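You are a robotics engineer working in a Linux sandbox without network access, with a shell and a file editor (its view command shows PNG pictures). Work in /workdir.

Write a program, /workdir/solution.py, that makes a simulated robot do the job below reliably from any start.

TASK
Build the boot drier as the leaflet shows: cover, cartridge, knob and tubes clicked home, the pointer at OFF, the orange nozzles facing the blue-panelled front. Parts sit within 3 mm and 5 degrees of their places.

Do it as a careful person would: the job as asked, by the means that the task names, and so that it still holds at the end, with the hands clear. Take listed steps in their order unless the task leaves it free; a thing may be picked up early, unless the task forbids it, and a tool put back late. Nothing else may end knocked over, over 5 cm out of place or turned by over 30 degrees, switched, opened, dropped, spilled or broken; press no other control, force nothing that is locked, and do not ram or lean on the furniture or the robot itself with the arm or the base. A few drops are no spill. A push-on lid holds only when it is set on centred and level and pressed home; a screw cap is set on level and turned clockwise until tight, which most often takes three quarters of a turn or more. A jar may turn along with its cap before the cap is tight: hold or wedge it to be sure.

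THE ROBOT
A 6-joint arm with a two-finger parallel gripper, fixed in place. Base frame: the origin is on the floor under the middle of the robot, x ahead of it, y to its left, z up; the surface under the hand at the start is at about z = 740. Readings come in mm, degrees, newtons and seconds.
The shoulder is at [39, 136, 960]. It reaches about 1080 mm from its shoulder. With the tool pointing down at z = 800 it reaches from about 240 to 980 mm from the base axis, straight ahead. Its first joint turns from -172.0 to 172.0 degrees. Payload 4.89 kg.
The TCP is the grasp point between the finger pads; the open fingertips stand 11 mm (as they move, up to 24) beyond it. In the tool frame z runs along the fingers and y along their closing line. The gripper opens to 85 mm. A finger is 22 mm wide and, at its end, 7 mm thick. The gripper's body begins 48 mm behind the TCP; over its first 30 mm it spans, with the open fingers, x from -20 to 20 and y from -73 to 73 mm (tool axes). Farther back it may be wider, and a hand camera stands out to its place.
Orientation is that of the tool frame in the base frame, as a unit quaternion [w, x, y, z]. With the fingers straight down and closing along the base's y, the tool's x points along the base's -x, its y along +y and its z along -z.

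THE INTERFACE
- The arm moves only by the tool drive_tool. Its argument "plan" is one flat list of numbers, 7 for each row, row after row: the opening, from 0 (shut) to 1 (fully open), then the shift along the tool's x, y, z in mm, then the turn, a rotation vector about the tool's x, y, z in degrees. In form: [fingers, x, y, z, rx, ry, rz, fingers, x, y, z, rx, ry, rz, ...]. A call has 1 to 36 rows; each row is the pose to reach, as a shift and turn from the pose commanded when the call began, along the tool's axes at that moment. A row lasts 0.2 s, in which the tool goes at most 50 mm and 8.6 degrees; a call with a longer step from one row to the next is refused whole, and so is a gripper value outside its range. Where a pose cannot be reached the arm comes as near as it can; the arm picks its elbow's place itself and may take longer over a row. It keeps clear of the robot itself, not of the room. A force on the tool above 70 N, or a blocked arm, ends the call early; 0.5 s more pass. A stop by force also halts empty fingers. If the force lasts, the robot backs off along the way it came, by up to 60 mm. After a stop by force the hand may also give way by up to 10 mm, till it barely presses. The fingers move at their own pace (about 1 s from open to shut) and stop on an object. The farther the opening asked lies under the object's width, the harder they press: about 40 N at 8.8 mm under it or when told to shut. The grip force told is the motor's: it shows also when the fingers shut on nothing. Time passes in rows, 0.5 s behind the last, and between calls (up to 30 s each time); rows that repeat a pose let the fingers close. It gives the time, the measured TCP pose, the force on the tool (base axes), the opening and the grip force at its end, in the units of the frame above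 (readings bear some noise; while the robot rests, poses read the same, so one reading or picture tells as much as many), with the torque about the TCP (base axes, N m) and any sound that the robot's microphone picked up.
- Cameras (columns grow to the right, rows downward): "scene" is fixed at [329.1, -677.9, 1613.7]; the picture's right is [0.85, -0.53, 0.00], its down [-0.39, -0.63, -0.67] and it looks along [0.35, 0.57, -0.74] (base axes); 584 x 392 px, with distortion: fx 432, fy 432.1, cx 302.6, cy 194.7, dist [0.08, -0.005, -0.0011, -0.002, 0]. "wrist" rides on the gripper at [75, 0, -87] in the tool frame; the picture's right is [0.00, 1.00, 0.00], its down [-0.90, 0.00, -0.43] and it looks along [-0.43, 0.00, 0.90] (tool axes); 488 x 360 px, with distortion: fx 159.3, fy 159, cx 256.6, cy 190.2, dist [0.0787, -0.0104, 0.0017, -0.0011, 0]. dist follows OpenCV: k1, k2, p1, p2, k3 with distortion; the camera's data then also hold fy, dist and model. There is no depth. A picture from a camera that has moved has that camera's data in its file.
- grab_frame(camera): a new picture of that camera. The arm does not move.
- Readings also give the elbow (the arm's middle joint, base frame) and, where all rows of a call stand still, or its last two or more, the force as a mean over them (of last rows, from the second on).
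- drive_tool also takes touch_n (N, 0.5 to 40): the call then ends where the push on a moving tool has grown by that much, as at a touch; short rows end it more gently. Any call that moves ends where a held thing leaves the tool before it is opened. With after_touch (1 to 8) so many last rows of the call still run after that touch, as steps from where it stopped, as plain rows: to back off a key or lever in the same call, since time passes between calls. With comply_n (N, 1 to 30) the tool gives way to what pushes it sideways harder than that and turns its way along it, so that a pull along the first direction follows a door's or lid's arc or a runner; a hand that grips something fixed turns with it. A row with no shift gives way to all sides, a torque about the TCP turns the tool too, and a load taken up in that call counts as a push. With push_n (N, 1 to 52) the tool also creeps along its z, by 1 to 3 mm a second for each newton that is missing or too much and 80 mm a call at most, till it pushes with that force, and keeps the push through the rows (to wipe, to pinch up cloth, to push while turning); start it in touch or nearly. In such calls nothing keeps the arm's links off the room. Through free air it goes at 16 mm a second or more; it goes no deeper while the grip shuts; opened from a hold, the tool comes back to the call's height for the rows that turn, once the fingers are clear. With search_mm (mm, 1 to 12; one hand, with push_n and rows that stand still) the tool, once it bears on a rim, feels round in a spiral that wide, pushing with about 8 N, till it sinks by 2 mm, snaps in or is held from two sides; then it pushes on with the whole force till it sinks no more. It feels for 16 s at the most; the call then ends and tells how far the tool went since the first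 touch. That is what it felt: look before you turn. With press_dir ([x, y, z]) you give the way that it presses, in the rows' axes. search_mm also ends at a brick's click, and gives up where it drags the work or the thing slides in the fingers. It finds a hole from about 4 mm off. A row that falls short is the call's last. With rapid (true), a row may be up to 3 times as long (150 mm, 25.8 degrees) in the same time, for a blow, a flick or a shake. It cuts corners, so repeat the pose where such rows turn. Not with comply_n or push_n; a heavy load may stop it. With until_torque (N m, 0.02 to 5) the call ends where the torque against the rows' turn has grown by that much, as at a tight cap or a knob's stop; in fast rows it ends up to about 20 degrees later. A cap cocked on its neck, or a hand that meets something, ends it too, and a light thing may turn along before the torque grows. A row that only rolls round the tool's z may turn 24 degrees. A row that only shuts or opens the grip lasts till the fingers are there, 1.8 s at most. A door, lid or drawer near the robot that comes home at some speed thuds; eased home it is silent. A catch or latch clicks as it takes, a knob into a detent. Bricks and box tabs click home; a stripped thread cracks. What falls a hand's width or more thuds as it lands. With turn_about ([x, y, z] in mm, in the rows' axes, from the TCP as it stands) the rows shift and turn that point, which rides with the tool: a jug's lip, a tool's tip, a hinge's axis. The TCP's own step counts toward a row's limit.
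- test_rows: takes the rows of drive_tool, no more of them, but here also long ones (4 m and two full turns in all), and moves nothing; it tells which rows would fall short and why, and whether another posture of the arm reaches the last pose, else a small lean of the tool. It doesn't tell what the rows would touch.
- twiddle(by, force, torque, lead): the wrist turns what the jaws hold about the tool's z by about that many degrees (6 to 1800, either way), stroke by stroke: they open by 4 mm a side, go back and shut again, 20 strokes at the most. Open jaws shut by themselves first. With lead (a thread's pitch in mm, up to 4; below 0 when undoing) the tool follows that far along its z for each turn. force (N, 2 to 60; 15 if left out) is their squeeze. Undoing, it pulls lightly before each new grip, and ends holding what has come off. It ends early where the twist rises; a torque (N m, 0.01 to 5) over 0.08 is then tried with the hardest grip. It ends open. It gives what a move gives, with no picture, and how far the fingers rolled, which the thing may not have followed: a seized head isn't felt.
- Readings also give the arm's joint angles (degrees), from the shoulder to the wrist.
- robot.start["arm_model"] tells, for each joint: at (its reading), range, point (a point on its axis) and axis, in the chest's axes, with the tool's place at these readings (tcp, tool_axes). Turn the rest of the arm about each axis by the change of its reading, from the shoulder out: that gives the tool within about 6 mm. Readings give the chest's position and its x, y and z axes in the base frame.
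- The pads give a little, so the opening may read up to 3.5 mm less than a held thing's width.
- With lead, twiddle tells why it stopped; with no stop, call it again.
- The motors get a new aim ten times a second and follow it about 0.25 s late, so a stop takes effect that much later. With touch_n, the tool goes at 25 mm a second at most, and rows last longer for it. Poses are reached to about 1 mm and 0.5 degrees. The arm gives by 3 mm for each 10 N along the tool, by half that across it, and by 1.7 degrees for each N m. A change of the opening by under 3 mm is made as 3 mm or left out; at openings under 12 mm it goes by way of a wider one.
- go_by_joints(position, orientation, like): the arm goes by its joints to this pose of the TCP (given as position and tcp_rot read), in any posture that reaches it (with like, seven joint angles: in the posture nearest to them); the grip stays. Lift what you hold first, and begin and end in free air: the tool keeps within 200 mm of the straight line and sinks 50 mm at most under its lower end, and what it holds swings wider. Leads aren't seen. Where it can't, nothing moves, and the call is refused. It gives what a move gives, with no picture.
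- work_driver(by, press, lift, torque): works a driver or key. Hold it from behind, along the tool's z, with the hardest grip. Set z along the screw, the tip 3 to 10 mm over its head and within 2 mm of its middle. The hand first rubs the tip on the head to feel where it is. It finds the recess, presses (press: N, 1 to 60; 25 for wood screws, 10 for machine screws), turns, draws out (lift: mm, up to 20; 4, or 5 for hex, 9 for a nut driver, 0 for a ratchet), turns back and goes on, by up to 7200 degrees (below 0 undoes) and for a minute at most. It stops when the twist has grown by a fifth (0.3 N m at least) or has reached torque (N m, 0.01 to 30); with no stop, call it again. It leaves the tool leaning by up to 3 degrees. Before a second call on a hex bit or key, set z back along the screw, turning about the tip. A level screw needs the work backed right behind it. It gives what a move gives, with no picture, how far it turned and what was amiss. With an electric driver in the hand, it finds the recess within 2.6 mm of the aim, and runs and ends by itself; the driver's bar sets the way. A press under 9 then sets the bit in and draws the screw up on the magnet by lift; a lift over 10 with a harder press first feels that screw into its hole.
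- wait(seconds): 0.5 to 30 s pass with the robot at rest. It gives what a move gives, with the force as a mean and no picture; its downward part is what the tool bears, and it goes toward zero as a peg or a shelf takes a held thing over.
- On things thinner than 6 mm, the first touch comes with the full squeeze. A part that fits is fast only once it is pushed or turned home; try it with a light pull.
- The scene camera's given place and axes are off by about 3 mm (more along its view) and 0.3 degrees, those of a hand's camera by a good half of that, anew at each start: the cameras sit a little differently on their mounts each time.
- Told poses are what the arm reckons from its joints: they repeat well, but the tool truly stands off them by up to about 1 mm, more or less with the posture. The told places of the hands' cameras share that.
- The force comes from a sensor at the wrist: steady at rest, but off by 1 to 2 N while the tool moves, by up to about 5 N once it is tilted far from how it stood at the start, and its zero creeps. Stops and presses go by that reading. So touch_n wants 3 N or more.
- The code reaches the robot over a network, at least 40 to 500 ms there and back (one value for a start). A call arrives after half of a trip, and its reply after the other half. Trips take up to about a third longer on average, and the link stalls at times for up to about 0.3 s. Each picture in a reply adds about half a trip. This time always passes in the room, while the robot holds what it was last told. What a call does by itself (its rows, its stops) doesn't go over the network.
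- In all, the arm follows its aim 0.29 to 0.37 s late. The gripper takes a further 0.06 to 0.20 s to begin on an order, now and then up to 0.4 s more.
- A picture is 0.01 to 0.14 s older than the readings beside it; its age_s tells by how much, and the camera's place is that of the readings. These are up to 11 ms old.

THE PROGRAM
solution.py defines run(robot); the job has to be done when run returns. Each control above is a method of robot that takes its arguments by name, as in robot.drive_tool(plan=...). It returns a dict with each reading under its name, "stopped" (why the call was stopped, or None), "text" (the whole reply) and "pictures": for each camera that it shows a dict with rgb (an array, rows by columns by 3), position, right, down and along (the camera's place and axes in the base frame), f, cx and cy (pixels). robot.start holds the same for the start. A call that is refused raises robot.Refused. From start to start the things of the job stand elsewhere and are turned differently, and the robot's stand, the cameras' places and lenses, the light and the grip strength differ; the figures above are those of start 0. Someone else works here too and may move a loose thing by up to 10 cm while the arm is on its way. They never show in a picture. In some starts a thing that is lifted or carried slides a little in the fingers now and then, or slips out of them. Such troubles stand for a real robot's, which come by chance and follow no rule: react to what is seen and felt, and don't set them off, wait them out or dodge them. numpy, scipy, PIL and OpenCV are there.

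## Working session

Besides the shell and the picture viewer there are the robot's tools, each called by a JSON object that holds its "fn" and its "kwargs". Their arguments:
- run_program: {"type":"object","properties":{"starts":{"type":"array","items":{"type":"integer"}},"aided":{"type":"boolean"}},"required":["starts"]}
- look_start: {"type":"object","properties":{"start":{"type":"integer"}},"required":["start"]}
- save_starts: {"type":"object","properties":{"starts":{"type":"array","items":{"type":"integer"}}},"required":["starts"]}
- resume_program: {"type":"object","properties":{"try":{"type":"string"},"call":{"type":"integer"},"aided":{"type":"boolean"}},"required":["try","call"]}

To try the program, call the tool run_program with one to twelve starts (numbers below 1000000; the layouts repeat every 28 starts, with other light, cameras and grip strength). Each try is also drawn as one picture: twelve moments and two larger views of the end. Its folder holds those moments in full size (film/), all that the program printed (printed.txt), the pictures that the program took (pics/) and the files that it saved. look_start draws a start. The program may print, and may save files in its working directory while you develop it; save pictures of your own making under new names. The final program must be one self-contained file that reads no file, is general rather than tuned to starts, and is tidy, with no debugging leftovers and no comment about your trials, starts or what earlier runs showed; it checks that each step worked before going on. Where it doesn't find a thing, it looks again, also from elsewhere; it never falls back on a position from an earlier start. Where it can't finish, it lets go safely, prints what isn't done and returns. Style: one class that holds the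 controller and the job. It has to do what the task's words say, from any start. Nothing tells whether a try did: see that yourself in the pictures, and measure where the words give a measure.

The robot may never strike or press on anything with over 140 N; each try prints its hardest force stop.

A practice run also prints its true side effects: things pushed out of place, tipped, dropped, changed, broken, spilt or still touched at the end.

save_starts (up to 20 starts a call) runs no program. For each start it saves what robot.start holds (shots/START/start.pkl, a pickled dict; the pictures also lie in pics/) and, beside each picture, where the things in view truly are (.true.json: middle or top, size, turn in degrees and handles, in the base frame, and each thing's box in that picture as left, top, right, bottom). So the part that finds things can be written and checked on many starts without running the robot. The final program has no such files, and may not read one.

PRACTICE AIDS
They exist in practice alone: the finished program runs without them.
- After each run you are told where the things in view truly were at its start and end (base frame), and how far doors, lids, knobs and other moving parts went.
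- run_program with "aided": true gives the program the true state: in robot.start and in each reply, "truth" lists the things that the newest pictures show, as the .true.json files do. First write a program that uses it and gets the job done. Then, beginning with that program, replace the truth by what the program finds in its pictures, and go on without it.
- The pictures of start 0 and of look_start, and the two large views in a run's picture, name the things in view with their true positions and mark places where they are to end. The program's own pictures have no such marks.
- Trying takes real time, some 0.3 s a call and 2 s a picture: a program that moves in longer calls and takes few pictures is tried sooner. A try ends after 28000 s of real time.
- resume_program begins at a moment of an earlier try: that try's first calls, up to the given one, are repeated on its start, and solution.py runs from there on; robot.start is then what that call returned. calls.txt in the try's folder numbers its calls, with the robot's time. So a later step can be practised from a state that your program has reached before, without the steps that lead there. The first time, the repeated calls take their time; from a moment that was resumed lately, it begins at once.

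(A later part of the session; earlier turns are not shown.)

```bash
cd /workdir; cat src/4_job.py
```

```text
# ---------------------------------------------------------------- the job

GUARD = 10.0          # N: the touch that ends a move towards things
HOVER = 22.0          # height of a carried part over its place while both are looked at
HOPELESS = 70.0       # effort beyond which a pose is not tried
SURE = 0.4            # least score of a fit that is believed
ATTEMPTS = 16


def loose_part(kind, pose, views, fallen=False):
    """A part that is still to be fitted; one that may have fallen is vague until it has been seen from close by."""
    return Record(kind=kind, pose=pose, views=views, fallen=fallen, vague=fallen)


class BootDrier:
    """Moves the arm, keeps track of the things on the table and puts the drier together.

    A RuntimeError stands for a setback: the step is then taken up again from a new look.
    """

    def __init__(self, robot):
        self.robot = robot
        self.setbacks = (RuntimeError, robot.Refused)
        self.clicked = False
        self.take(robot.start)
        self.opening = OPEN
        self.white = np.ones(3)
        self.mount = np.eye(4)
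        self.table = 740.0
        self.unit = None
        self.bearing, self.first_views = 0.0, []
        self.done, self.todo = [], list(STEPS)
        self.attempt = 0
        self.loose = []
        self.held = None
        self.seated = None
        self.presses = 0
        self.last_seen = None
        self.fixtures = []
        self.ghosts = []
        self.decoys = []
        self.mishaps = []
        self.clutter = cKDTree([SHOULDER])
        self.boards = cKDTree([SHOULDER[:2]])
        self.spots = np.zeros((0, 3))

    # ------------------------------------------------------------ moving

    def take(self, reply):
        self.tool = shift(reply["position"])
        self.tool[:3, :3] = Rotation.from_quat(np.roll(reply["tcp_rot"], -1)).as_matrix()
        self.width, self.force = reply["width"], np.array(reply["wrist_force"], float)
        self.clicked |= any(sound in str(reply.get("heard")) for sound in ("snap", "click"))
        return reply

    def drive(self, poses, **stops):
        """Sends the tool through the poses; tells why it was stopped on the way, if it was."""
        poses = np.array([*poses, poses[-1]])
        while len(poses):
            rows = inverse(self.tool) @ poses[:16]
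            plan = np.c_[np.full(len(rows), self.opening / OPEN), rows[:, :3, 3], rotation_of(rows)]
            reply = self.take(self.robot.drive_tool(plan=plan.ravel().tolist(), **stops))
            stopped = reply["stopped"] or next((key for key in reply if key.startswith("out of reach")), None)
            emptied = bool(stopped) and "left the tool" in stopped
            if emptied:
                self.take(self.robot.wait(seconds=1.0))
            if self.held and self.width < self.held.width - 8:
                name, self.last_seen, self.held = self.held.kind.name, (self.tool @ self.held.in_hand)[:3, 3], None
                raise RuntimeError(f"the {name} slipped out of the fingers")
            if stopped and not emptied:
                return stopped
            poses = poses[np.linalg.norm(poses[:16, :3, 3] - self.tool[:3, 3], axis=1).argmin() if emptied else 16:]
        return None

    def follow(self, poses, **stops):
        stopped = self.drive(poses, **stops)
        if stopped:
            self.mishaps.append(poses[-1])
            self.drive(straight(self.tool, self.tool @ shift(0, 0, -15), 5))
            raise RuntimeError(f"a move was cut short ({stopped})")

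    def go(self, goal, step=30.0, **stops):
        self.follow(straight(self.tool, goal, step), **stops)

    def set_fingers(self, opening):
        self.opening = min(opening, OPEN)
        self.drive([self.tool] * 2)

    def lower(self, distance):
        """Goes down slowly, at most this far, until something is touched."""
        self.drive(straight(self.tool, shift(0, 0, -distance) @ self.tool, 2.5), touch_n=6)

    def push(self, force, **options):
        """Presses straight down with a force, then takes the strain out of the arm."""
        before = self.force
        self.drive([self.tool] * 5, push_n=force, press_dir=(-self.tool[2, :3]).tolist(), **options)
        load = (self.force - before) @ self.tool[:3, :3]
        self.drive([self.tool @ shift(load * (0.19, 0.19, 0.39))])

    def travel(self, goal, opening=None):
        """Rises, swings over and sinks to the goal, by the lowest way that has room to spare."""
        if opening is not None:
            self.opening = min(opening, OPEN)
        width = self.held.width if self.held else max(self.opening, self.width)
        far = np.linalg.norm((goal - self.tool)[:2, 3]) > 90
        tallest = max([0] + [step.pose[2, 3] + step.kind.height for step in self.done if not self.held])
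        ways = []
        for rise in (0, 30, 60, 100, 140, 190, 250):
            level = max(self.tool[2, 3], goal[2, 3]) + rise
            for slant, (out, back) in enumerate(((Z, Z), (-self.tool[:3, 2], -goal[:3, 2]))):
                top, over = raised(self.tool, level, out), raised(goal, level, back)
                legs = [straight(self.tool, top, 30), swinging(top, over), straight(over, goal, 20)]
                cost = self.crowding(np.vstack([legs[0], legs[2]]), width, loaded=True).sum()
                cost += self.crowding(legs[1], width, loaded=True, spare=15.0, floor=max(160, tallest) * far).sum()
                ways.append((cost + 0.03 * rise + 0.2 * slant, top, over, legs))
        _, top, over, legs = min(ways, key=lambda way: way[0])
        if len(legs[0]) > 1:
            self.go(top)
        self.follow(swinging(self.tool, over))
        if np.linalg.norm((goal - self.tool)[:3, 3]) > 2:
            self.go(goal, 20, touch_n=GUARD)

    # ------------------------------------------------------------ room to move

    def floors(self):
        return self.table + np.array([0, BOARD, DECK])

    def part_solids(self, skip=None):
        things = [(step.kind, self.unit @ step.pose) for step in self.done]
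        things += [(part.kind, part.pose) for part in self.loose if part is not skip]
        return [solid for kind, pose in things for solid in placed(kind.solids, pose)]

    def all_solids(self, skip=None):
        unit = placed(UNIT_SOLIDS, self.unit) if self.unit is not None else []
        return unit + self.fixtures + self.ghosts + self.part_solids(skip)

    def gaps(self, points, skip=None):
        """How far each point is from the nearest thing on the table."""
        low, high = points.reshape(-1, 3).min(0), points.reshape(-1, 3).max(0)
        near = [s for s in self.all_solids(skip)
                if np.linalg.norm(s.pose[:3, 3] - np.clip(s.pose[:3, 3], low, high)) < np.linalg.norm(s.half) + 150]
        gaps = np.minimum(distance_to(near, points), self.clutter.query(points, distance_upper_bound=150)[0])
        over = points[..., 2] - self.table - BOARD
        low = over < 60
        gaps[low] = np.minimum(gaps[low], np.maximum(over[low], self.boards.query(points[low, :2])[0] - 6))
        return gaps

    def crowding(self, tools, opening, skip=None, loaded=False, spare=0.0, floor=0.0):
        """For each tool pose, a cost that soars as the hand, arm or load nears a thing or a joint its end."""
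        joints = joints_for(tools)
        margin = joint_margin(joints)
        cost, ok = np.full(len(tools), 1e3), margin > 0
        if ok.any():
            balls = hand_balls(opening)
            if loaded and self.held:
                core = carry(self.held.in_hand, self.held.kind.core)
                balls = np.vstack([balls, np.c_[core, np.full(len(core), 6.0)]])
            centres = np.einsum("nij,bj->nbi", tools[ok, :3, :3], balls[:, :3]) + tools[ok, None, :3, 3]
            centres = np.concatenate([centres, arm_points(joints[ok])], axis=1)
            floors = self.table + np.r_[np.full(len(balls), floor), np.zeros(len(ARM_RADII))]
            gap = np.minimum(self.gaps(centres, skip), centres[..., 2] - floors)
            gap = np.maximum(gap - np.r_[balls[:, 3], ARM_RADII] - spare, -12)
            pads, rest = gap[:, :PAD_BALLS].min(1), gap[:, PAD_BALLS:].min(1)
            cost[ok] = np.minimum(30 * np.exp(-pads / 1.2) + 3 * np.exp(-pads / 6) + 50 * np.exp(-rest / 5)
                                  + 8 * np.exp(-margin[ok] / 5), 500)
        return cost

    def effort(self, tools, width, skip=None, floor=0.0):
        """How awkward it is to come to each of these tool poses, hold there and leave again."""
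        lean = np.degrees(np.arccos(np.clip(-tools[:, 2, 2], -1, 1)))
        cost = 0.1 * lean + (lean / 25) ** 2 + np.where(lean < 62, 0, 1e3)
        cost += 0.2 * np.abs(joints_for(tools)[:, 5] - joints_for(self.tool)[0, 5])
        for mishap in self.mishaps:
            near = np.linalg.norm((tools - mishap)[:, :2, 3], axis=1) < 100
            cost += 15 * (near & (np.linalg.norm(rotation_of(inverse(mishap) @ tools), axis=1) < 22))
        worst = np.zeros(len(tools))
        for play, up, back in ((PLAY, 0, 0), (0, 0, 0), (0, 45, 0), (PLAY, 0, 75), (PLAY, 0, 35), (0, 20, 0)):
            live = cost + worst < HOPELESS
            if live.any():
                poses = shift(0, 0, up) @ tools[live] @ shift(0, 0, -back)
                worst[live] = np.maximum(worst[live], self.crowding(poses, width + play, skip, floor=floor))
        return cost + worst

    def grip_efforts(self, part, pose):
        """The effort of each of a part's grips (rows) in each of its symmetries (columns) at a pose."""
        kind = part.kind
        tools = pose @ kind.symmetries @ np.array([grip.pose for grip in kind.grips])[:, None]
        widths = np.array([grip.width for grip in kind.grips])
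        efforts, floor = np.zeros(tools.shape[:2]), min(foot(kind, pose) - self.table, BOARD)
        for width in set(widths):
            chosen = tools[widths == width]
            efforts[widths == width] = self.effort(chosen.reshape(-1, 4, 4), width, part, floor).reshape(chosen.shape[:2])
        return efforts

    def stopovers(self, part, near):
        """Poses in which a part may be put down on bare table, as steps in the unit's frame; upright comes first.

        A part that is tilted in some other way may also be put down as it is, to settle there.
        """
        if not len(self.spots):
            return []
        places = self.spots[:, :2]
        room = np.minimum(self.spots[:, 2], self.gaps(np.c_[places, np.full(len(places), self.table + 30)], part))
        merit = (np.minimum(room, 130) - 0.12 * np.abs(np.hypot(*places.T) - 560)
                 - 0.04 * np.linalg.norm(places - near[:2], axis=1))
        for mishap in self.mishaps:
            merit -= 40 * (np.linalg.norm(places - mishap[:2, 3], axis=1) < 120)
        spot = inverse(self.unit) @ shift(places[merit.argmax()], 0)
        rests = [rest for rest in part.kind.rests if rest[2, 2] > -0.5]
        if all(angle_between(rest[2, :3], part.pose[2, :3]) > 10 for rest in rests):
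            rests.append(turn(rotation_of(part.pose)))
        return [Record(kind=part.kind, depth=0, slide=0, pose=spot @ resting(part.kind, rest, yaw, self.table))
                for rest in rests for yaw in rest_yaws(part.kind, rest)[::3]]

    def hemmed_in(self):
        """A loose part that the long tubes and nozzles would put out of easy reach, and a nearer place for it."""
        tall = [solid for step in STEPS if step.kind in (LONG_TUBE, NOZZLE)
                for solid in placed(step.kind.solids, self.unit @ step.pose)]
        for part in [part for part in self.loose if part.kind in (SHORT_TUBE, CAP) and len(self.spots)]:
            now, self.ghosts = self.grip_efforts(part, part.pose).min(), tall
            later, self.ghosts = self.grip_efforts(part, part.pose).min(), []
            if now < HOPELESS and later > max(now + 10, 25):
                return part, self.stopovers(part, part.pose[:3, 3])[0]
        return None

    def choose_grip(self, part, step):
        """The easiest grip, if there is one, and where to take the part: to its place, or aside for a better grip."""
        kind = part.kind
        own = np.array([grip.cost + np.random.uniform(0, 3 * self.attempt) for grip in kind.grips])
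        taking = self.grip_efforts(part, part.pose)
        placing = 1.5 * self.grip_efforts(part, self.unit @ step.pose @ shift(0, 0, step.slide + 1)).min(1)
        targets, costs = [step], [own + taking.min(1) + placing]
        stops = self.stopovers(part, part.pose[:3, 3]) if costs[0].min() > 45 else []
        if stops:
            there = np.array([own + self.grip_efforts(part, self.unit @ stop.pose).min(1) for stop in stops])
            onward = (there + placing).min(1)
            onward = np.minimum(onward, ((there[:, None] + there).min(2) + onward + 25).min(1))
            targets, costs = targets + stops, costs + list(taking.min(1) + there + onward[:, None] + 25)
        target, index = np.unravel_index(np.argmin(costs), np.shape(costs))
        if taking[index].min() > HOPELESS or np.min(costs) > 4 * HOPELESS:
            return None
        grip = kind.grips[index]
        return kind.symmetries[taking[index].argmin()] @ grip.pose, grip.width, targets[target]

    # ------------------------------------------------------------ looking

    def look(self):
        picture = self.robot.grab_frame(camera="wrist")["pictures"]["wrist"]
        return make_view(picture, self.white, self.mount, self.tool, np.clip(self.width, 0, OPEN))

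    def roomy(self, pose):
        """The pose, moved up or aside as far as it takes to leave the hand plenty of room."""
        offsets = [(x, y, z) for z in (0, 25, 50, 100, 150, 220, 320) for x in (0, -50, 50) for y in (0, -50, 50)]
        choices = np.array([raised(shift(x, y, 0) @ pose, pose[2, 3] + z, Z) for x, y, z in offsets])
        costs = self.crowding(choices, OPEN, loaded=True, spare=20.0) + np.linalg.norm(offsets, axis=1) / 25
        return choices[costs.argmin()]

    def look_from(self, poses):
        views = []
        for pose in poses:
            self.travel(self.roomy(pose), None if self.held else OPEN)
            views.append(self.look())
        return views

    def sweep(self, bearing):
        """Views of the whole working area round a bearing, from a near and a far arc."""
        stations = [(480, 410, 0, a) for a in (33, 11, -11, -33)] + [(720, 380, -12, a) for a in (-33, -11, 11, 33)]
        return self.look_from([turn(Z * (bearing + a)) @ hand_down((radius, 0, self.table + height), 0, lean)
                               for radius, height, lean, a in stations])

    def look_round(self, centre, height=250, stations=((-50, -110, 20), (20, 0, 0), (-50, 110, -20))):
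        """Views of a centre from stations (outwards, to the left, yaw) at a height over the table."""
        frame = shift(*centre[:2], self.table) @ turn(Z * heading(centre))
        return self.look_from([frame @ hand_down((x, y, height), yaw, -8) for x, y, yaw in stations])
< truncated lines 277-443 >
...:
            self.loose.append(loose_part(step.kind, seen.pose, views))

    def trace_filter(self, step, centre):
        """A fallen filter is too like other pale things, so it is sought where the survey's views have changed."""
        views, self.ghosts = self.sweep(self.bearing), []
        self.find_in_seat(views, step)
        places = changed_places(views, self.first_views, self.unit) + [(0.35, np.r_[centre[:2], self.table + 11])]
        ranks = [share - 0.3 * (np.linalg.norm(place[:2] - self.filter_place[:2]) < 12) - 0.7 * self.doubts(place)
                 - np.linalg.norm(place[:2] - centre[:2]) / 700 for share, place in places]
        if self.missing(FILTER) > 0 and max(ranks) > 0:
            self.loose.append(loose_part(FILTER, shift(places[np.argmax(ranks)][1] - FILTER.middle), [], True))

    def find(self, step):
        """The loose part for a step. A lost one is looked for where it was seen last, then everywhere."""
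        self.clicked, self.presses = False, 0
        centre, self.last_seen = self.last_seen, None
        if centre is not None and step.kind is FILTER:
            self.trace_filter(step, centre)
        elif centre is not None:
            self.recover(self.look_round(centre), step, centre, 260)
        if self.missing(step.kind) > 0:
            views = self.sweep(self.bearing + np.random.uniform(-12, 12))
            self.recover(views, step, self.unit[:3, 3], 680)
        if self.missing(step.kind) > 0:
            centre = carry(self.unit, turn(Z * (90 + 137 * self.attempt))[:3, 0] * 190)
            self.recover(self.look_round(centre), step, centre, 260)
        parts = [part for part in self.loose if part.kind is step.kind]
        if not parts:
            raise RuntimeError(f"no {step.kind.name} is to be seen")
        part = min(parts, key=lambda part: np.linalg.norm((part.pose - self.unit @ step.pose)[:3, 3]))
        for _ in range(2):
            if part.vague:
                self.study(part)
        return part

    # ------------------------------------------------------------ handling

    def misfit(self, pose, step):
        """How far a part at a pose is from its place: sideways, upwards, in tilt and in turn."""
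        local = inverse(self.unit @ step.pose) @ pose
        folds = len(step.kind.symmetries)
        offset = carry(local, Z * step.depth) - Z * step.depth
        return Record(aside=np.hypot(*offset[:2]), above=offset[2], tilt=angle_between(local[:3, 2], Z),
                      twist=wrap(heading(local[:, 0]) * folds) / folds if folds <= 2 else 0.0)

    def stands_in(self, part, step):
        off = self.misfit(part.pose, step)
        return off.aside < 3.5 and off.above < step.depth - 2 and off.tilt < 8

    def standoff(self, part, tool):
        """How far the hand has to draw back from a part for the fingers to be clear of it."""
        return max(70.0, 45 - carry(inverse(tool) @ part.pose, part.kind.points)[:, 2].min())

    def drag_clear(self, part):
        """Drags a fallen part to where it has more room, with the fingertips on its top; it is then looked for anew."""
        solids, core = placed(part.kind.solids, part.pose), carry(part.pose, part.kind.core)
        middle = min((solid.pose[:3, 3] for solid in solids), key=lambda centre: np.linalg.norm(centre - core.mean(0)))
        line = middle + np.outer(np.arange(0, 150, 2), Z)
        tools = shift(line[np.argmax(distance_to(solids, line) > 0)]) @ tips_down(0)
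        core[:, 2] = foot(part.kind, part.pose) + 25
        ways = np.array([60 * turn(Z * a)[:3, 0] for a in ALL_ROUND])
        room = sum(np.minimum(self.gaps(core + share * ways[:, None], part), 40).mean(1) for share in (0.4, 1))
        way = ways[np.argmax(room - 0.02 * np.linalg.norm(middle + ways - self.unit[:3, 3], axis=1)
                             + np.random.uniform(0, 0.5 * self.attempt, len(ways)))]
        efforts = np.maximum(self.effort(tools, 0, part), self.effort(shift(way) @ tools, 0, part))
        self.lose(part)
        if part.fallen and efforts.min() < HOPELESS:
            self.travel(shift(0, 0, 25) @ tools[efforts.argmin()], 0)
            self.lower(33)
            self.drive([self.tool] * 3 + list(straight(self.tool, shift(way) @ self.tool, 3)), push_n=10,
                       press_dir=(-self.tool[2, :3]).tolist())
            self.go(shift(0, 0, 50) @ self.tool, 10)

    def grasp(self, part, step):
        """Takes hold of a part, after a last look from just over it."""
        for _ in range(3):
            plan = self.choose_grip(part, step)
            if not plan:
                self.drag_clear(part)
                raise RuntimeError(f"there was no room to take the {part.kind.name}")
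            grip, width, target = plan
            planned = part.pose @ grip
            self.travel(planned @ shift(0, 0, -self.standoff(part, planned)), width + PLAY)
            if part is self.seated:
                self.check_seat(step)
            else:
                self.inspect(part, self.look())
            change = inverse(planned) @ part.pose @ grip
            if np.linalg.norm(change[:3, 3]) < 8 and np.linalg.norm(rotation_of(change)) < 10:
                break
        else:
            self.lose(part)
            raise RuntimeError(f"the {part.kind.name} is hard to make out")
        self.lose(part)
        goal = part.pose @ grip
        self.go(goal @ shift(0, 0, -40), 20, touch_n=GUARD)
        if self.drive(straight(self.tool, goal, 5), touch_n=GUARD):
            self.drive([self.tool @ shift(0, 0, -2)])
        short = (inverse(self.tool) @ goal)[:3, 3]
        if np.linalg.norm(short) < 7:
            self.set_fingers(0)
        if not width - 5 < self.width < width + 3.5:
            self.mishaps.append(goal)
            self.set_fingers(width + PLAY)
            self.go(self.tool @ shift(0, 0, -70), 15)
            raise RuntimeError(f"the fingers did not close on the {part.kind.name}")
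        part.in_hand, part.width = shift(short * (1, 0, 1)) @ inverse(grip), self.width
        part.target, part.tries = target, 0
        self.forget(part)
        self.held = part

    def placing(self, step):
        """The effort of setting the part in the hand in a place, in each of its symmetries."""
        part = self.held
        return self.effort(self.unit @ step.pose @ shift(0, 0, step.slide + 1) @ part.kind.symmetries
                           @ inverse(part.in_hand), part.width)

    def give_up_target(self):
        """Aims the part in the hand at bare table instead, to be taken afresh from there."""
        part = self.held
        part.pose, part.fallen = self.tool @ part.in_hand, True
        part.target = min(self.stopovers(part, self.tool[:3, 3]) or [part.target], key=lambda stop: self.placing(stop).min())

    def deliver(self):
        """Takes the part in the hand to its target, lines it up by sight, lowers it in and lets go."""
        part = self.held
        part.tries += 1
        if part.tries > 2:
            self.give_up_target()
        step = part.target
        spin = part.kind.symmetries[self.placing(step).argmin()]

        def tool_for(height):
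            return shift(0, 0, step.depth + height) @ self.unit @ step.pose @ spin @ inverse(part.in_hand)

        def off():
            return self.misfit(self.tool @ part.in_hand, step)

        self.travel(tool_for(HOVER))
        for _ in range(3):
            view = self.look()
            self.track_held(view)
            if step.depth:
                self.track_unit(view)
            if off().aside < 3 and off().tilt < 2.5 and abs(off().twist) < 3 or not step.depth:
                break
            self.go(tool_for(HOVER), 5, touch_n=GUARD)
        self.go(tool_for(6), 5, touch_n=GUARD)
        for _ in range(2):
            if off().aside > 0.5 and step.depth:
                self.go(tool_for(5), 5)
        self.clicked, self.presses = False, 0
        self.lower(step.depth + 12)
        if step.depth:
            self.plug_in(part, step, off)
        self.let_go(bool(step.depth))
        if not step.depth:
            part.vague = part.fallen
            self.inspect(part, self.look())

    def plug_in(self, part, step, off):
        """Feels the part into its seat and pushes it as far as the grip allows."""
        entered = max(step.depth - 3.5, step.slide + 2)
        for on_rim in (off().above > entered, True):
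            if on_rim:
                self.push(10, search_mm=4 + min(self.attempt, 3))
            if not self.clicked and (part.kind.clicks or off().above > step.slide + 2):
                self.push(28 if part.kind.clicks else 14, comply_n=4)
            if self.clicked or off().above < max(step.depth / 2, step.slide + 2):
                return
        if off().above > entered:
            self.go(shift(0, 0, HOVER) @ self.tool, 8)
            raise RuntimeError(f"the {part.kind.name} did not find its seat")

    def let_go(self, seated):
        part, self.held = self.held, None
        part.pose, part.views = self.tool @ part.in_hand, []
        self.loose.append(part)
        self.seated = part if seated else None
        self.set_fingers(part.width + PLAY)
        self.go(self.tool @ shift(0, 0, -self.standoff(part, self.tool)), 15)

    def press(self, step):
        """Presses the seated part home with the fingertips on its top, and feels how high it stands then."""
        kind = step.kind
        choices = self.unit @ step.pose @ kind.presses
        tool = choices[self.effort(choices, kind.press_width, self.seated).argmin()]
        above = self.misfit(self.seated.pose, step).above
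        height = max(above, 0) + 14
        self.travel(shift(0, 0, height) @ tool, kind.press_width)
        self.lower(height + 5)
        self.push(52 if kind.clicks else 15, comply_n=4)
        self.presses += 1
        self.seated.pose = shift(0, 0, max((self.tool - tool)[2, 3], 0) - above) @ self.seated.pose
        self.go(self.tool @ shift(0, 0, -45), 15)
        self.set_fingers(60)

    def straighten(self, step):
        """Turns the seated part about its axis until it faces the right way."""
        part = self.seated
        self.grasp(part, step)
        axis = self.unit @ step.pose
        twist = self.misfit(part.pose, step).twist
        self.drive([axis @ turn(-Z * twist * share) @ inverse(axis) @ self.tool
                    for share in np.linspace(0, 1, int(abs(twist) / 2) + 2)[1:]])
        self.let_go(True)

    def check_seat(self, step):
        """Looks whether the seated part stands in its seat, how it is turned and, unless that was felt, how high."""
        part, view = self.seated, self.look()
        self.track_unit(view)
        off = self.misfit(part.pose, step)
        felt = self.clicked or self.presses or off.above < 2
        heights = [0] if self.clicked else [max(off.above, 0)] if felt else [0, max(off.above, 4)]
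        seen = self.fit_in_seat([view] + part.views, step, [(h, off.twist) for h in heights], 0.1 if felt else 3.0)
        if seen.score > SURE:
            part.pose = seen.pose
        if not self.clicked and not (seen.score > SURE and self.stands_in(part, step)):
            self.lose(part)
            raise RuntimeError(f"the {step.kind.name} does not stand in its seat")
        part.views = []

    def carry_out(self, step):
        """Works on one step of the leaflet, from whatever state the last attempt left; tells whether it is done."""
        if not self.held and not self.seated:
            part = self.find(step)
            if self.stands_in(part, step):
                self.seated = part
            else:
                early = self.hemmed_in() if step is FIRST_TALL_STEP and self.attempt < 6 else None
                self.grasp(*early or (part, step))
                self.go(shift(0, 0, 30) @ self.tool, 8)
        if self.held:
            self.deliver()
        elif self.seated:
            top = carry(self.unit @ step.pose, Z * step.kind.height)
            self.travel(self.roomy(hand_down(top + Z * 60, heading(top))), OPEN)
        for tries in range(5 * bool(self.seated)):
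            self.check_seat(step)
            off = self.misfit(self.seated.pose, step)
            if abs(off.twist) > min(2.5 + 0.5 * tries, 4.0) and len(step.kind.symmetries) == 1:
                self.straighten(step)
            elif not self.clicked and (off.above > 2 or step.kind.clicks and self.presses < 2):
                self.press(step)
            else:
                self.forget(self.seated)
                return True
        return False

    def work_through(self):
        while self.todo:
            step = self.todo[0]
            for self.attempt in range(ATTEMPTS):
                try:
                    if self.carry_out(step):
                        self.done.append(self.todo.pop(0))
                        self.mishaps, self.decoys = [], []
                        break
                except self.setbacks as setback:
                    print(f"{step.kind.name}: {setback}")
            else:
                raise RuntimeError(f"the {step.kind.name} could not be fitted")

    def review(self):
        """Looks the drier over; the knob, a nozzle or a cap that is out of place goes back on the list."""
        views = self.look_round(self.unit[:3, 3], 330)
        self.find_unit_again(views)
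        for step in [step for step in STEPS if step.kind in (KNOB, NOZZLE, CAP)]:
            self.done = [other for other in self.done if other is not step]
            seen = self.search_seat(views, step)
            off = self.misfit(seen.pose, step)
            turned = abs(off.twist) > (8 if step.kind is KNOB else 3.5)
            if seen.score > SURE and self.stands_in(seen, step) and off.above < 2.5 and not turned:
                self.done.append(step)
            else:
                self.todo.append(step)
                self.loose.append(loose_part(step.kind, seen.pose, []))

    def retire(self):
        """Puts down whatever is still in the hand and raises the hand clear."""
        for _ in range(5):
            try:
                if self.held:
                    self.give_up_target()
                    self.deliver()
                self.travel(turn(Z * heading(self.unit[:3, 3])) @ hand_down((450, 0, self.table + 400), 0), OPEN)
                return
            except self.setbacks as setback:
                print(f"Clearing the hand: {setback}")

    def run(self):
        try:
            self.survey()
            self.work_through()
            for _ in range(2):
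                self.review()
                if not self.todo:
                    break
                self.work_through()
        except self.setbacks as setback:
            print(f"Stopping: {setback}")
        if self.unit is not None:
            self.retire()
        left = [step.kind.name for step in self.todo]
        print(f"Not done: {', '.join(left)}" if left else "The boot drier is built.")


def run(robot):
    BootDrier(robot).run()
```

```bash
cd /workdir; sed -n 272,448p src/4_job.py
```

```text
    def look_round(self, centre, height=250, stations=((-50, -110, 20), (20, 0, 0), (-50, 110, -20))):
        """Views of a centre from stations (outwards, to the left, yaw) at a height over the table."""
        frame = shift(*centre[:2], self.table) @ turn(Z * heading(centre))
        return self.look_from([frame @ hand_down((x, y, height), yaw, -8) for x, y, yaw in stations])

    def survey(self):
        """Finds the unit, calibrates the hand's camera on it, and finds the parts and all that is in the way."""
        scene = self.robot.start["pictures"]["scene"]
        guess = find_unit([make_view(scene, neutral_colour([scene["rgb"]]))], [], self.table, (450, 0), 650)
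        for bearing in [heading(guess.pose[:3, 3]) if guess.score > SURE else 0, -45, 45]:
            views = self.sweep(bearing)
            self.white = neutral_colour([view.raw for view in views])
            for view in views:
                view.white = self.white
            unit = find_unit(views, [], self.table, turn(Z * bearing)[:2, 0] * 600, 500)
            if unit.score > SURE:
                break
        else:
            raise RuntimeError("the blower unit is not to be seen")
        self.unit, self.bearing, self.first_views = unit.pose, bearing, views
        above = shift(*unit.pose[:2, 3], self.table + DECK) @ turn(Z * heading(unit.pose[:3, 3]))
        close = self.look_from([above @ hand_down((0, 0, 0), yaw, lean) @ shift(-20, 0, -140)
                                for yaw, lean in ((60, -15), (-30, 0), (-120, 15))])
        unit = fit(views + close, unit_features([]), unit.pose, Z * DECK, (5, 5, 3, 0.01, 0.01, 3),
                   reaches=(6, 4, 3, 2, 1.5, 1.5), mount=np.eye(4))
        if unit.score > SURE:
            self.unit, self.mount, self.table = unit.pose, unit.mount, unit.pose[2, 3]
        for view in views:
            view.pose = view.told @ self.mount
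        self.take_stock(views, self.unit[:3, 3], 640, False)
        self.map_table(views)

    def missing(self, kind):
        return sum(step.kind is kind for step in self.todo) - sum(part.kind is kind for part in self.loose)

    def take_stock(self, views, centre, radius, fallen):
        """Looks for the parts that are still needed and not known; fallen ones may lie any way up, also on the unit."""
        for kind in (LONG_TUBE, SHORT_TUBE, NOZZLE, CAP, COVER, CARTRIDGE, KNOB, FILTER):
            if self.missing(kind) <= 0:
                continue
            blockers = placed(UNIT_SOLIDS, self.unit) + self.part_solids() + self.fixtures
            rests = kind.rests[:2 if kind is CARTRIDGE else 1]
            guesses = resting_poses(views, kind, rests, self.table + BOARD / 2, centre, radius, 7)
            if fallen:
                guesses += tumbled_poses(views, kind, self.table, centre, radius, blockers, 10)
            found = fitted_parts(views, kind, guesses, self.floors(), blockers)
            for seen in sorted(found, key=lambda f: -f.merit * 0.8 ** self.doubts(carry(f.pose, kind.middle))):
                core = carry(seen.pose, kind.core)
                apart = min(np.median(distance_to(self.part_solids(), core)), np.median(self.clutter.query(core)[0]) - 10) > 3
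                if self.missing(kind) > 0 and apart and seen.score > SURE and seen.merit > 0.27:
                    self.loose.append(loose_part(kind, seen.pose, views, fallen))

    def map_table(self, views):
        """Notes the leaflet, the boards with their pegs, other people's things, and where the table is bare."""
        points = surface_points(views, self.table)
        points = points[distance_to(self.all_solids(), points) > 22]
        points = points[cKDTree(points).query(points, 12)[0][:, -1] < 20]
        self.fixtures = find_leaflet(points[np.linalg.norm(points - self.unit[:3, 3], axis=1) < 620], self.table)
        points = points[distance_to(self.fixtures, points) > 15]
        self.fixtures += placed([drum(130, 0, 1050)], shift(SHOULDER[0], 0, 0))
        self.fixtures += [solid for part in self.loose if part.kind in (LONG_TUBE, SHORT_TUBE, NOZZLE)
                          for solid in placed([drum(14, 0, 16)], part.pose)]
        self.clutter = cKDTree(np.vstack([points, SHOULDER]))
        step, cells = 5.0, 280
        corner = self.unit[:2, 3] - step * cells / 2
        wood = votes(views, "wood", corner, step, cells, self.table + BOARD) > 0.6
        wood = ndimage.binary_closing(ndimage.binary_opening(wood, iterations=2), iterations=8)
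        self.boards = cKDTree(np.vstack([corner + step * np.argwhere(wood.T), SHOULDER[:2]]))
        bare = ndimage.binary_closing(votes(views, "pale", corner, step, cells, self.table) > 0.5) & ~wood
        room = step * ndimage.distance_transform_edt(bare).T[::4, ::4]
        self.spots = np.c_[corner + 4 * step * np.argwhere(room > 50), room[room > 50]]

    def track_unit(self, view):
        """Corrects the unit's pose by a view of it; looks for it where it is not found there."""
        blockers = self.part_solids()
        if self.held:
            blockers += placed(self.held.kind.solids, self.tool @ self.held.in_hand)
        features = unit_features(self.done, self.todo[:bool(self.seated)])
        seen = fit([view], features, self.unit, Z * DECK, (2, 2, 0.4, 0.03, 0.03, 0.7), self.unit, blockers=blockers)
        if seen.score < SURE:
            self.go(shift(0, 0, 40) @ self.tool, 10, touch_n=GUARD)
            self.find_unit_again(self.look_round(self.unit[:3, 3]))
            raise RuntimeError("the blower unit was not where it had been")
        self.move_unit(seen.pose)

    def find_unit_again(self, views):
        seen = find_unit(views, self.done, self.table, self.unit[:3, 3], 170, self.part_solids())
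        if seen.score > SURE:
            self.move_unit(seen.pose)

    def move_unit(self, pose):
        if self.seated:
            self.seated.pose = pose @ inverse(self.unit) @ self.seated.pose
        self.unit = pose

    def track_held(self, view):
        """Corrects how the part sits in the fingers; it may have slid or swung between the pads."""
        part = self.held
        pivot = inverse(part.in_hand)[:3, 3]

        def trial(doubt, sag=0, side=0, swing=0, play=0.25):
            pose = shift(0, 0, -sag) @ self.tool @ shift(side, 0, 0) @ turn(Y * swing) @ part.in_hand
            seen = fit_part([view], part.kind, pose, pivot, (1.8, 1, 1.2, 0.25, play, 1.5), axes=self.tool)
            return seen.score - doubt, seen

        trials = [trial(0), trial(0.02, side=3), trial(0.02, side=-3)] + [trial(0.07, sag) for sag in (4, 8, 12)]
        trials += [trial(0.16, sag, 0, swing, 3) for sag in (0, 6) for swing in (-14, -7, 0, 7, 14)]
        seen = max(trials, key=lambda t: t[0])[1]
        if seen.score > 0.3:
            part.in_hand = inverse(self.tool) @ seen.pose

    def inspect(self, part, view):
        """Corrects a loose part's pose by a close view; forgets the part where the view does not show it."""
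        kind, blockers = part.kind, self.part_solids(part) + placed(UNIT_SOLIDS, self.unit)
        pose = refit_part([view] + part.views, kind, part.pose, self.floors(), blockers).pose
        seen = fit_part([view], kind, pose, kind.middle, (2, 2, 0.2, 0.1, 0.1, 3), blockers=blockers, reaches=(4, 3, 2, 1.5))
        self.confirm(part, seen, [view] + part.views[:8], SURE)

    def study(self, part):
        """Makes out from close by how a part lies that has fallen or been moved."""
        kind, middle = part.kind, carry(part.pose, part.kind.middle)
        views = self.look_round(middle, foot(kind, part.pose) - self.table + 130,
                                ((35, -100, 0), (-70, 0, 0), (35, 100, 0), (25, 0, 0)))
        seen = tumbled_fit(views, kind, part.pose, self.floors(), self.all_solids(part))
        self.confirm(part, seen, views, SURE if kind is FILTER else 0.8 * SURE)
        part.vague = seen.score < 0.6 and np.linalg.norm(carry(part.pose, kind.middle) - middle) > 25

    def confirm(self, part, seen, views, least):
        """Takes over a loose part's new pose, or gives the part up for lost if it fits too badly."""
        if seen.score < least:
            self.lose(part)
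            self.decoys.append(self.last_seen)
            raise RuntimeError(f"the {part.kind.name} is not where it was")
        part.pose, part.views = face_pleats(views, seen.pose) if part.kind is FILTER and part.fallen else seen.pose, views

    def fit_in_seat(self, views, step, guesses, play=3.0):
        """The best fit of a part that stands in its seat, from guesses of its height and turn there."""
        blockers = self.part_solids(self.seated) + placed(UNIT_SOLIDS[:1], self.unit)
        kind = Record(**{**vars(step.kind), "features": seated_features(step)})
        return max((fit_part(views, kind, self.unit @ step.pose @ shift(0, 0, height) @ turn(Z * twist), kind.middle,
                             (0.5, 0.5, play, 0.7, 0.7, 6), blockers=blockers)
                    for height, twist in guesses), key=lambda f: f.score)

    def search_seat(self, views, step):
        turns = ALL_ROUND if step.kind is NOZZLE else [0]
        return self.fit_in_seat(views, step, [(height, twist) for height in (0, 6) for twist in turns])

    def forget(self, part):
        self.loose = [other for other in self.loose if other is not part]
        self.seated, self.last_seen, self.ghosts = None, None, []

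    def lose(self, part):
        """Gives a part up for lost; the hand keeps clear of its last place until it has been looked for."""
        self.forget(part)
        self.last_seen, self.ghosts = carry(part.pose, part.kind.middle), placed(part.kind.solids, part.pose)

    def doubts(self, place):
        """How often a part was looked for at a place in vain."""
        return sum(np.linalg.norm(place - decoy) < 25 for decoy in self.decoys)

    def recover(self, views, step, centre, radius):
        """Looks for lost parts in new views: in the seat that is being worked on, and round a centre."""
        self.ghosts = []
        if np.linalg.norm((centre - self.unit[:3, 3])[:2]) < radius + 80:
            self.find_in_seat(views, step)
        self.take_stock(views, centre, radius, step.kind is not FILTER)

    def find_in_seat(self, views, step):
        self.find_unit_again(views)
        seen = self.search_seat(views, step)
        if seen.score > 0.5:
            self.loose.append(loose_part(step.kind, seen.pose, views))

    def trace_filter(self, step, centre):
        """A fallen filter is too like other pale things, so it is sought where the survey's views have changed."""
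        views, self.ghosts = self.sweep(self.bearing), []
```

```bash
cd /workdir; cat src/1_shapes.py; cat src/3_arm.py
```

```text
"""Builds the boot drier: filter, cover, cartridge, knob, long tubes, nozzles, short tubes, caps.

Everything is found in the hand camera's pictures by fitting the parts' known shapes to them.
Lengths are in mm, angles in degrees, poses are 4 x 4 matrices in the robot's base frame.
"""
from types import SimpleNamespace as Record

import cv2
import numpy as np
from scipy import ndimage
from scipy.spatial import cKDTree
from scipy.spatial.transform import Rotation

X, Y, Z = np.eye(3)


# ---------------------------------------------------------------- poses and solids

def shift(*offset):
    pose = np.eye(4)
    pose[:3, 3] = np.hstack(offset)
    return pose


def turn(vector):
    pose = np.eye(4)
    pose[:3, :3] = cv2.Rodrigues(np.radians(np.asarray(vector, float)))[0]
    return pose


def inverse(pose):
    return np.linalg.inv(pose)


def carry(pose, points):
    return np.asarray(points) @ pose[:3, :3].T + pose[:3, 3]


def rotation_of(pose):
    return Rotation.from_matrix(pose[..., :3, :3]).as_rotvec(degrees=True)


def angle_between(a, b):
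    return np.degrees(np.arccos(np.clip(np.dot(a, b) / np.linalg.norm(a) / np.linalg.norm(b), -1, 1)))


def heading(vector):
    return np.degrees(np.arctan2(vector[1], vector[0]))


def wrap(angle):
    return (angle + 180) % 360 - 180


def ring(radius, z, x=0.0, y=0.0):
    a = np.arange(40) * np.pi / 20
    return np.c_[x + radius * np.cos(a), y + radius * np.sin(a), np.full(len(a), z)]


def oblong(length, width, z, x=0.0, y=0.0):
    return np.array([[x + i * length / 2, y + j * width / 2, z] for i in (-1, 1) for j in (-1, 1)])


def drum(radius, z0, z1, x=0.0, y=0.0):
    return Record(pose=shift(x, y, (z0 + z1) / 2), half=np.array([radius, (z1 - z0) / 2]))


def block(length, width, z0, z1, x=0.0, y=0.0):
    return Record(pose=shift(x, y, (z0 + z1) / 2), half=np.array([length, width, z1 - z0]) / 2)


def placed(solids, pose):
    return [Record(pose=pose @ s.pose, half=s.half) for s in solids]


def distance_to(solids, points):
    """Signed distance from each point to the nearest of the solids."""
    points = np.asarray(points, float)
    flat = points.reshape(-1, 3)
    nearest = np.full(len(flat), 1e3)
    for solid in solids:
        q = (flat - solid.pose[:3, 3]) @ solid.pose[:3, :3]
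        if len(solid.half) == 2:
            q = np.c_[np.hypot(q[:, 0], q[:, 1]), q[:, 2]]
        q = (np.abs(q) - solid.half).T
        nearest = np.minimum(nearest, np.sqrt((np.maximum(q, 0) ** 2).sum(0)) + np.minimum(q.max(0), 0))
    return nearest.reshape(points.shape[:-1])


# ---------------------------------------------------------------- the hand

OPEN = 85.0
PLAY = 16.0


def fingertip(opening):
    """How far the fingertips stand beyond the TCP."""
    return min(57.15 * np.sqrt(1 - ((opening / 2 - 5) / 57.15) ** 2) - 31.9, 24.2)


def hand_outline(opening):
    """Convex pieces that cover what the hand's camera sees of the hand."""
    y, z = opening / 2, fingertip(opening)
    pad = [(y, z), (y + 8, z), (y, z - 40), (y + 15, z - 40), (y + 14, z - 18)]
    follower = [(y, z - 37), (y + 15, z - 36), (y + 27, z - 42), (y + 40, z - 75), (y, z - 55)]
    link = [(y - 1, z - 46), (y + 14, z - 42), (y + 42, z - 72), (y + 42, -95), (5, -95), (5, -80)]
    pieces = [np.array([(x, side * b, c) for b, c in profile for x in (-half, half)], float)
              for profile, half in ((pad, 11.5), (follower, 14), (link, 20)) for side in (-1, 1)]
    return pieces + [np.vstack([oblong(60, 76, -58), oblong(78, 80, -95)])]


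def hand_balls(opening):
    """Balls (x, y, z, radius) that fill the hand and wrist; the finger pads come first."""
    y, z = min(opening, OPEN) / 2, fingertip(min(opening, OPEN))
    balls = [(x, side * (y + 3.5), z - depth, 3.5)
             for depth in (3.5, 12, 22, 32) for x in (-8, 0, 8) for side in (-1, 1)]
    for side in (-1, 1):
        for x in (-7, 7):
            balls += [(x, side * (y + 7.5), z - 22, 6), (x, side * (y + 9), z - 34, 7),
                      (x, side * (y + 20), z - 49, 10), (x, side * (y + 26), z - 66, 10)]
        for x in (-12, 12):
            balls += [(x, side * (12.7 + k * (y - 5)), -81 + k * (z + 32), 8) for k in (0.3, 0.65, 1)]
        balls += [(0, side * (y / 2 + 32), -76, 21), (0, side * 24, -86, 24)]
    balls += [(0, 0, depth, 40) for depth in (-100, -135, -165, -200)] + [(0, 0, -74, 24)]
    balls += [(0, 0, -245, 52), (0, 0, -280, 48), (-44, 0, -95, 17), (-44, 0, -120, 17),
              (55, 0, -122, 14), (82, -12, -102, 22), (82, 12, -102, 22)]
    return np.array(balls, float)


PAD_BALLS = 24


# ---------------------------------------------------------------- the kit

ALL_ROUND = range(0, 360, 15)


def outline(pieces, colour):
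    """The edge of a thing of this colour that is made of these convex pieces."""
    return Record(hulls=[np.vstack(p) for p in pieces], window=False, colour=colour, sign=0, facing=None, sunk=-1.0)


def mark(hulls, sign, facing=Z):
    """The edge of a dark (sign 1) or bright (sign -1) patch that faces one way, seen through all of the hulls."""
    return Record(hulls=hulls, window=True, colour=None, sign=sign, facing=facing, sunk=-1.0)


def grips(centres, width, reaches, spins=(0,), flat=np.eye(4), worth=0.0):
    """Grips that close along y through the centres and come from any side round that line."""
    leans = [0, 10, 20, 30, 38, 45, 52, 60, 75, 90, 105, 120, 135, 150, 165]
    return [Record(pose=shift(centre) @ flat @ turn(Z * spin) @ turn(Y * (180 + lean))
                   @ shift(0, 0, reach - fingertip(width)),
                   width=width, cost=worth + 1.5 * i + 0.5 * (reaches[0] - reach))
            for i, centre in enumerate(centres) for reach in reaches for spin in spins
            for lean in leans + [180] + [-a for a in leans[1:]]]


def tips_down(opening):
    """Tool poses in which the fingertips bear on the origin from above."""
    return np.array([turn(Z * spin) @ turn(Y * (180 + lean)) @ shift(10 * np.sign(lean), 0, -fingertip(opening))
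                     for spin in ALL_ROUND for lean in (0, 10, -10, 20, -20, 30, -30)])


def shape(name, colour, pieces, solids, holds, rests, spins, marks=(), clicks=False, press_width=0.0, top=None,
          flip=None):
    points = np.vstack([np.vstack(p) for p in pieces])
    low, high = points.min(0), points.max(0)
    grid = np.mgrid[[slice(a - 15, b + 15, 3) for a, b in zip(low, high)]].reshape(3, -1).T
    grid = np.random.default_rng(0).permutation(grid)
    depth = distance_to(solids, grid)
    core = grid[(depth < -3) & (depth > -9)][:70]
    usable = [g for g in holds if distance_to(solids, carry(g.pose, hand_balls(g.width)[PAD_BALLS:, :3])).min() > 4
              and distance_to(solids, carry(g.pose, hand_balls(g.width + PLAY)[:PAD_BALLS, :3])).min() > 6]
    if flip is None:
        flip = shift(0, 0, high[2]) @ turn(Y * 180)
    return Record(name=name, colour=colour, points=points, solids=solids, height=high[2], core=core, flip=flip,
                  middle=(low + high) / 2, shell=grid[(depth > 7) & (depth < 14)][:110], grips=usable,
                  features=[outline(pieces, colour), *marks], rests=[turn(r) for r in rests],
                  symmetries=np.array([turn(Z * a) for a in np.arange(spins) * 360 / spins]),
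                  clicks=clicks, presses=shift(0, 0, top or high[2]) @ tips_down(press_width), press_width=press_width)


ROUND_RESTS = ([0, 0, 0], [0, 90, 0], [0, 180, 0])
BOX_RESTS = ([0, 0, 0], [0, 180, 0], [0, 90, 0], [90, 0, 0])


def tube_shape(name, length):
    neck = length - 18
    pieces = [[ring(18.9, 0), ring(18.9, neck)], [ring(15.7, neck), ring(15.7, length - 1.2), ring(14.5, length)]]
    return shape(name, "dark", pieces,
                 [drum(19, 0, neck), drum(16, neck, length)],
                 grips([Z * (neck - 11), Z * (length / 2 - 10), Z * 12], 38, (11,)), ROUND_RESTS, 24,
                 [mark([ring(13.1, length)], 1), mark([ring(13.1, 0)], 1, -Z)], clicks=True, press_width=22.0)


def nozzle_shape():
    stations = [(20.2, 0, 0, 0), (20.2, 0, 31, 5), (20, -6.5, 45, 30), (17.7, -19, 56.2, 54), (12.8, -51.7, 67.7, 74)]
    rings = [carry(shift(0, y, z) @ turn(X * a), ring(r, 0)) for r, y, z, a in stations]
    solids = []
    for (r0, y0, z0, _), (r1, y1, z1, _) in zip(stations, stations[1:]):
        pose = shift(0, y0, z0) @ turn(X * np.degrees(np.arctan2(y0 - y1, z1 - z0)))
        solids += placed([drum((r0 + r1) / 2, -4 * (z0 > 0), np.hypot(y1 - y0, z1 - z0))], pose)
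    mouth = shift(0, *stations[-1][1:3]) @ turn(X * stations[-1][3])
    holds = (grips([Z * 32, Z * 20], 41, (10,), (90, 270)) + grips([Z * 9], 41, (9,), (0, 180), worth=4.0)
             + grips([(0, -35, 61.8)], 37, (9,), (0, 90, 180, 270), turn(X * 70), worth=12.0))
    openings = [mark([carry(mouth, ring(10.8, 0))], 1, mouth[:3, 2]), mark([ring(16.3, 0)], 1, -Z)]
    chord = mouth[:3, 3] / np.linalg.norm(mouth[:3, 3])
    return shape("nozzle", "orange", list(zip(rings, rings[1:])), solids, holds, ([0, 0, 0], [0, 90, 0], [0, -90, 0]),
                 1, openings, top=70.0, flip=shift(mouth[:3, 3]) @ turn(180 * np.cross(X, chord)))


def box_grips(length, width, height, level, reaches):
    ends = [[0, 0, level], [0, 0, height / 2]] + [[s * (length / 2 - 14), 0, height / 2] for s in (-1, 1)]
    holds = grips(ends, width, reaches, (0, 180))
    holds += grips([[0, s * (width / 2 - 14), height / 2] for s in (-1, 1)], height, reaches[:1], (0, 180),
                   turn(X * 90), worth=4.0)
    if length < OPEN - 10:
        holds += grips(ends[:2], length, reaches, (90, 270), worth=3.0)
    return holds


FILTER = shape("filter", "white", [[oblong(71.6, 43.6, 0), oblong(71.2, 43.2, 22)]], [block(72, 44, 0, 22)],
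               box_grips(72, 44, 22, 14, (8, 4)), BOX_RESTS, 2,
               [mark([oblong(71, 43, 22)], 0), mark([oblong(71, 43, 0)], 0, -Z)])
COVER = shape("cover", "blue", [[oblong(86, 58, 0), oblong(86, 58, 28)]], [block(86, 58, 0, 28)],
              box_grips(86, 58, 28, 18, (10,)), BOX_RESTS, 2,
              [mark([oblong(3.5, 38, 28, x)], 1) for x in (-30, 0, 30)], clicks=True)
CARTRIDGE = shape("cartridge", "green", [[ring(14, 0), ring(14, 34)], [ring(16, 34), ring(16, 44), ring(14, 46)]],
                  [drum(14, 0, 34), drum(16, 34, 46)],
                  grips([Z * 40], 32, (16, 8)) + grips([Z * 14], 28, (10, 6), worth=5.0),
                  ([0, 0, 0], [0, 87, 0], [0, 180, 0]), 24, clicks=True)
KNOB = shape("knob", "dark", [[ring(17.8, 0), ring(17.8, 18.8)]], [drum(18, 0, 20)],
             grips([Z * 11], 36, (7, 2), ALL_ROUND), ROUND_RESTS, 1,
             [mark([oblong(3.3, 15.5, 21.1, 0, 9.75)], -1)], clicks=True, top=20.0)
CAP = shape("cap", "yellow", [[ring(20.4, 0), ring(20.4, 39.6), ring(18.2, 47), ring(13.5, 53), ring(9, 55)]],
            [drum(20.5, 0, 44), drum(15, 44, 55)], grips([Z * 29, Z * 12], 41, (11,)), ROUND_RESTS, 24)
LONG_TUBE = tube_shape("long tube", 148)
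SHORT_TUBE = tube_shape("short tube", 88)
NOZZLE = nozzle_shape()

# The blower unit's frame: the origin lies on the table under its middle, y points to its back.
DECK = 66.0
BOARD = 8.0
TRAY, SCENT_SOCKET, SHAFT = (0, 45), (-36, -45), (36, -45)
REAR_SOCKETS = ((-105, 52), (105, 52))
FRONT_SOCKETS = ((-112, -50), (112, -50))
UNIT_SOLIDS = ([block(300, 186, 0, DECK), block(80, 52, DECK, 80, *TRAY), drum(18.5, DECK, 80, *SCENT_SOCKET),
                drum(3, DECK, 79, *SHAFT)] + [drum(24.5, DECK, 86, *s) for s in REAR_SOCKETS + FRONT_SOCKETS])
DECK_EDGE = mark([oblong(297.5, 181.5, DECK)], 0)
OPENINGS = {s: mark([ring(19.1, DECK, *s), ring(19.3, 84.7, *s)], 1) for s in REAR_SOCKETS + FRONT_SOCKETS}
OPENINGS[TRAY] = mark([oblong(72.8, 44.8, DECK, *TRAY), oblong(73, 45, 78.7, *TRAY)], 1)
OPENINGS[SCENT_SOCKET] = mark([ring(14.2, 78.8, *SCENT_SOCKET)], 1)

# The leaflet's steps: the part, where it goes, the height of its foot there, how deep it is plugged in,
# and how far it is left to slide down by itself because its seat has no room for the fingers.
STEPS = [Record(kind=kind, pose=shift(*place, level), depth=depth, slide=slide) for kind, places, level, depth, slide in (
    (FILTER, [TRAY], DECK, 14, 9), (COVER, [TRAY], DECK, 14, 0), (CARTRIDGE, [SCENT_SOCKET], DECK, 14, 0),
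    (KNOB, [SHAFT], DECK, 14, 0), (LONG_TUBE, REAR_SOCKETS, DECK, 20, 0), (NOZZLE, REAR_SOCKETS, DECK + 130, 18, 0),
    (SHORT_TUBE, FRONT_SOCKETS, DECK, 20, 0), (CAP, FRONT_SOCKETS, DECK + 70, 18, 0)) for place in places]
FIRST_TALL_STEP = STEPS[4]


# ---------------------------------------------------------------- the arm

SHOULDER = np.array([60.0, 0.0, 960.0])
UPPER_ARM, FOREARM, SIDESTEP, WRIST, HAND = 425.0, 392.0, 134.0, 100.0, 242.0
DOWN = turn(Y * 180)
ARM_RADII = [52] * 4 + [50, 54, 58, 62, 75] + [82] * 12


def joints_for(tools):
    """Rows of swing, shoulder, elbow and the hand's pitch, lean and roll, in radians."""
    tools = np.reshape(tools, (-1, 4, 4))
    x, y, z = (tools[:, :3, 3] - HAND * tools[:, :3, 2] - SHOULDER).T
    swing = np.arctan2(y, x) - np.arcsin(SIDESTEP / np.maximum(np.hypot(x, y), SIDESTEP))
    m = Rotation.from_rotvec(-swing[:, None] * Z).as_matrix() @ tools[:, :3, :3] @ DOWN[:3, :3]
    pitch, roll = np.arctan2(m[:, 0, 2], m[:, 2, 2]), np.arctan2(m[:, 1, 0], m[:, 1, 1])
    lean = -np.arcsin(np.clip(m[:, 1, 2], -1, 1))
    out, up = x * np.cos(swing) + y * np.sin(swing) - WRIST * np.cos(pitch), z + WRIST * np.sin(pitch)
    elbow = np.arccos(np.clip((out ** 2 + up ** 2 - UPPER_ARM ** 2 - FOREARM ** 2) / (2 * UPPER_ARM * FOREARM), -1, 1))
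    shoulder = np.arctan2(out, up) - np.arctan2(FOREARM * np.sin(elbow), UPPER_ARM + FOREARM * np.cos(elbow))
    return np.c_[swing, shoulder, elbow, pitch, lean, roll]


def joint_margin(joints):
    """How far (degrees) the joints are from the ends of their ranges, and the upper arm from the robot's body."""
    degrees = np.degrees(joints)
    margin = np.minimum(degrees - (-109, -60, 12, -75, -65, -173), (109, 108, 158, 60, 65, 173) - degrees).min(1)
    return np.minimum(margin, np.maximum(30 - degrees[:, 0], degrees[:, 1] + 10))


def arm_points(joints):
    """The middle of the wrist, then the centres of balls that fill its first link, forearm, elbow and upper arm."""
    swing, shoulder, elbow, pitch = joints[:, :4].T
    ahead = np.c_[np.cos(swing), np.sin(swing), 0 * swing]
    left = np.cross(Z, ahead)

    def link(angle):
        return np.sin(angle)[:, None] * ahead + np.cos(angle)[:, None] * Z

    upper_arm, forearm, wrist = link(shoulder), link(shoulder + elbow), link(pitch + np.pi / 2)
    bend = SHOULDER + UPPER_ARM * upper_arm
    end = bend + FOREARM * forearm
    points = [end + SIDESTEP * left + WRIST * wrist, end + SIDESTEP * left - 15 * wrist, end + 65 * left, end - 5 * left]
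    points += [end - back * forearm for back in (70, 150, 230, 310, FOREARM)]
    points += [bend + out * left - back * upper_arm for out in (70, 125, 180) for back in (0, 55, 110, 165)]
    return np.stack(points, axis=1)


def tools_at(joints):
    tools = np.tile(np.eye(4), (len(joints), 1, 1))
    tools[:, :3, :3] = (Rotation.from_rotvec(joints[:, :1] * Z)
                        * Rotation.from_euler("YXZ", joints[:, 3:])).as_matrix() @ DOWN[:3, :3]
    tools[:, :3, 3] = arm_points(joints)[:, 0] + HAND * tools[:, :3, 2]
    return tools


def straight(start, goal, step):
    """Poses along the straight line from one pose to another, at most step apart."""
    way, twist = goal[:3, 3] - start[:3, 3], rotation_of(inverse(start) @ goal)
    count = int(max(np.linalg.norm(way) / step, np.linalg.norm(twist) / min(step, 6))) + 1
    return np.array([shift(way * k / count) @ start @ turn(twist * k / count) for k in range(1, count + 1)])


def swinging(start, goal):
    """Poses from one pose to another as the joints turn evenly."""
    first, last = joints_for([start, goal])
    probe = tools_at(np.linspace(first, last, 21))
    steps = inverse(probe[:-1]) @ probe[1:]
    count = int(20 * max(np.linalg.norm(steps[:, :3, 3], axis=1).max() / 40,
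                         np.linalg.norm(rotation_of(steps), axis=1).max() / 7)) + 1
    return tools_at(np.linspace(first, last, count + 1)[1:])


def raised(pose, level, way):
    """The pose drawn back along a way up to a level, and moved in or out as far as the arm's range demands."""
    pose = shift(way * (level - pose[2, 3]) / max(way[2], 0.5)) @ pose
    inward = (SHOULDER - pose[:3, 3]) * (1, 1, 0)
    choices = np.array([shift(inward * share / 100) @ pose for share in sorted(range(-50, 50), key=abs)])
    return choices[np.argmax(joint_margin(joints_for(choices)) > 1)]


def hand_down(position, yaw, lean=0.0):
    return shift(position) @ turn(Z * yaw) @ DOWN @ turn(Y * lean)
```

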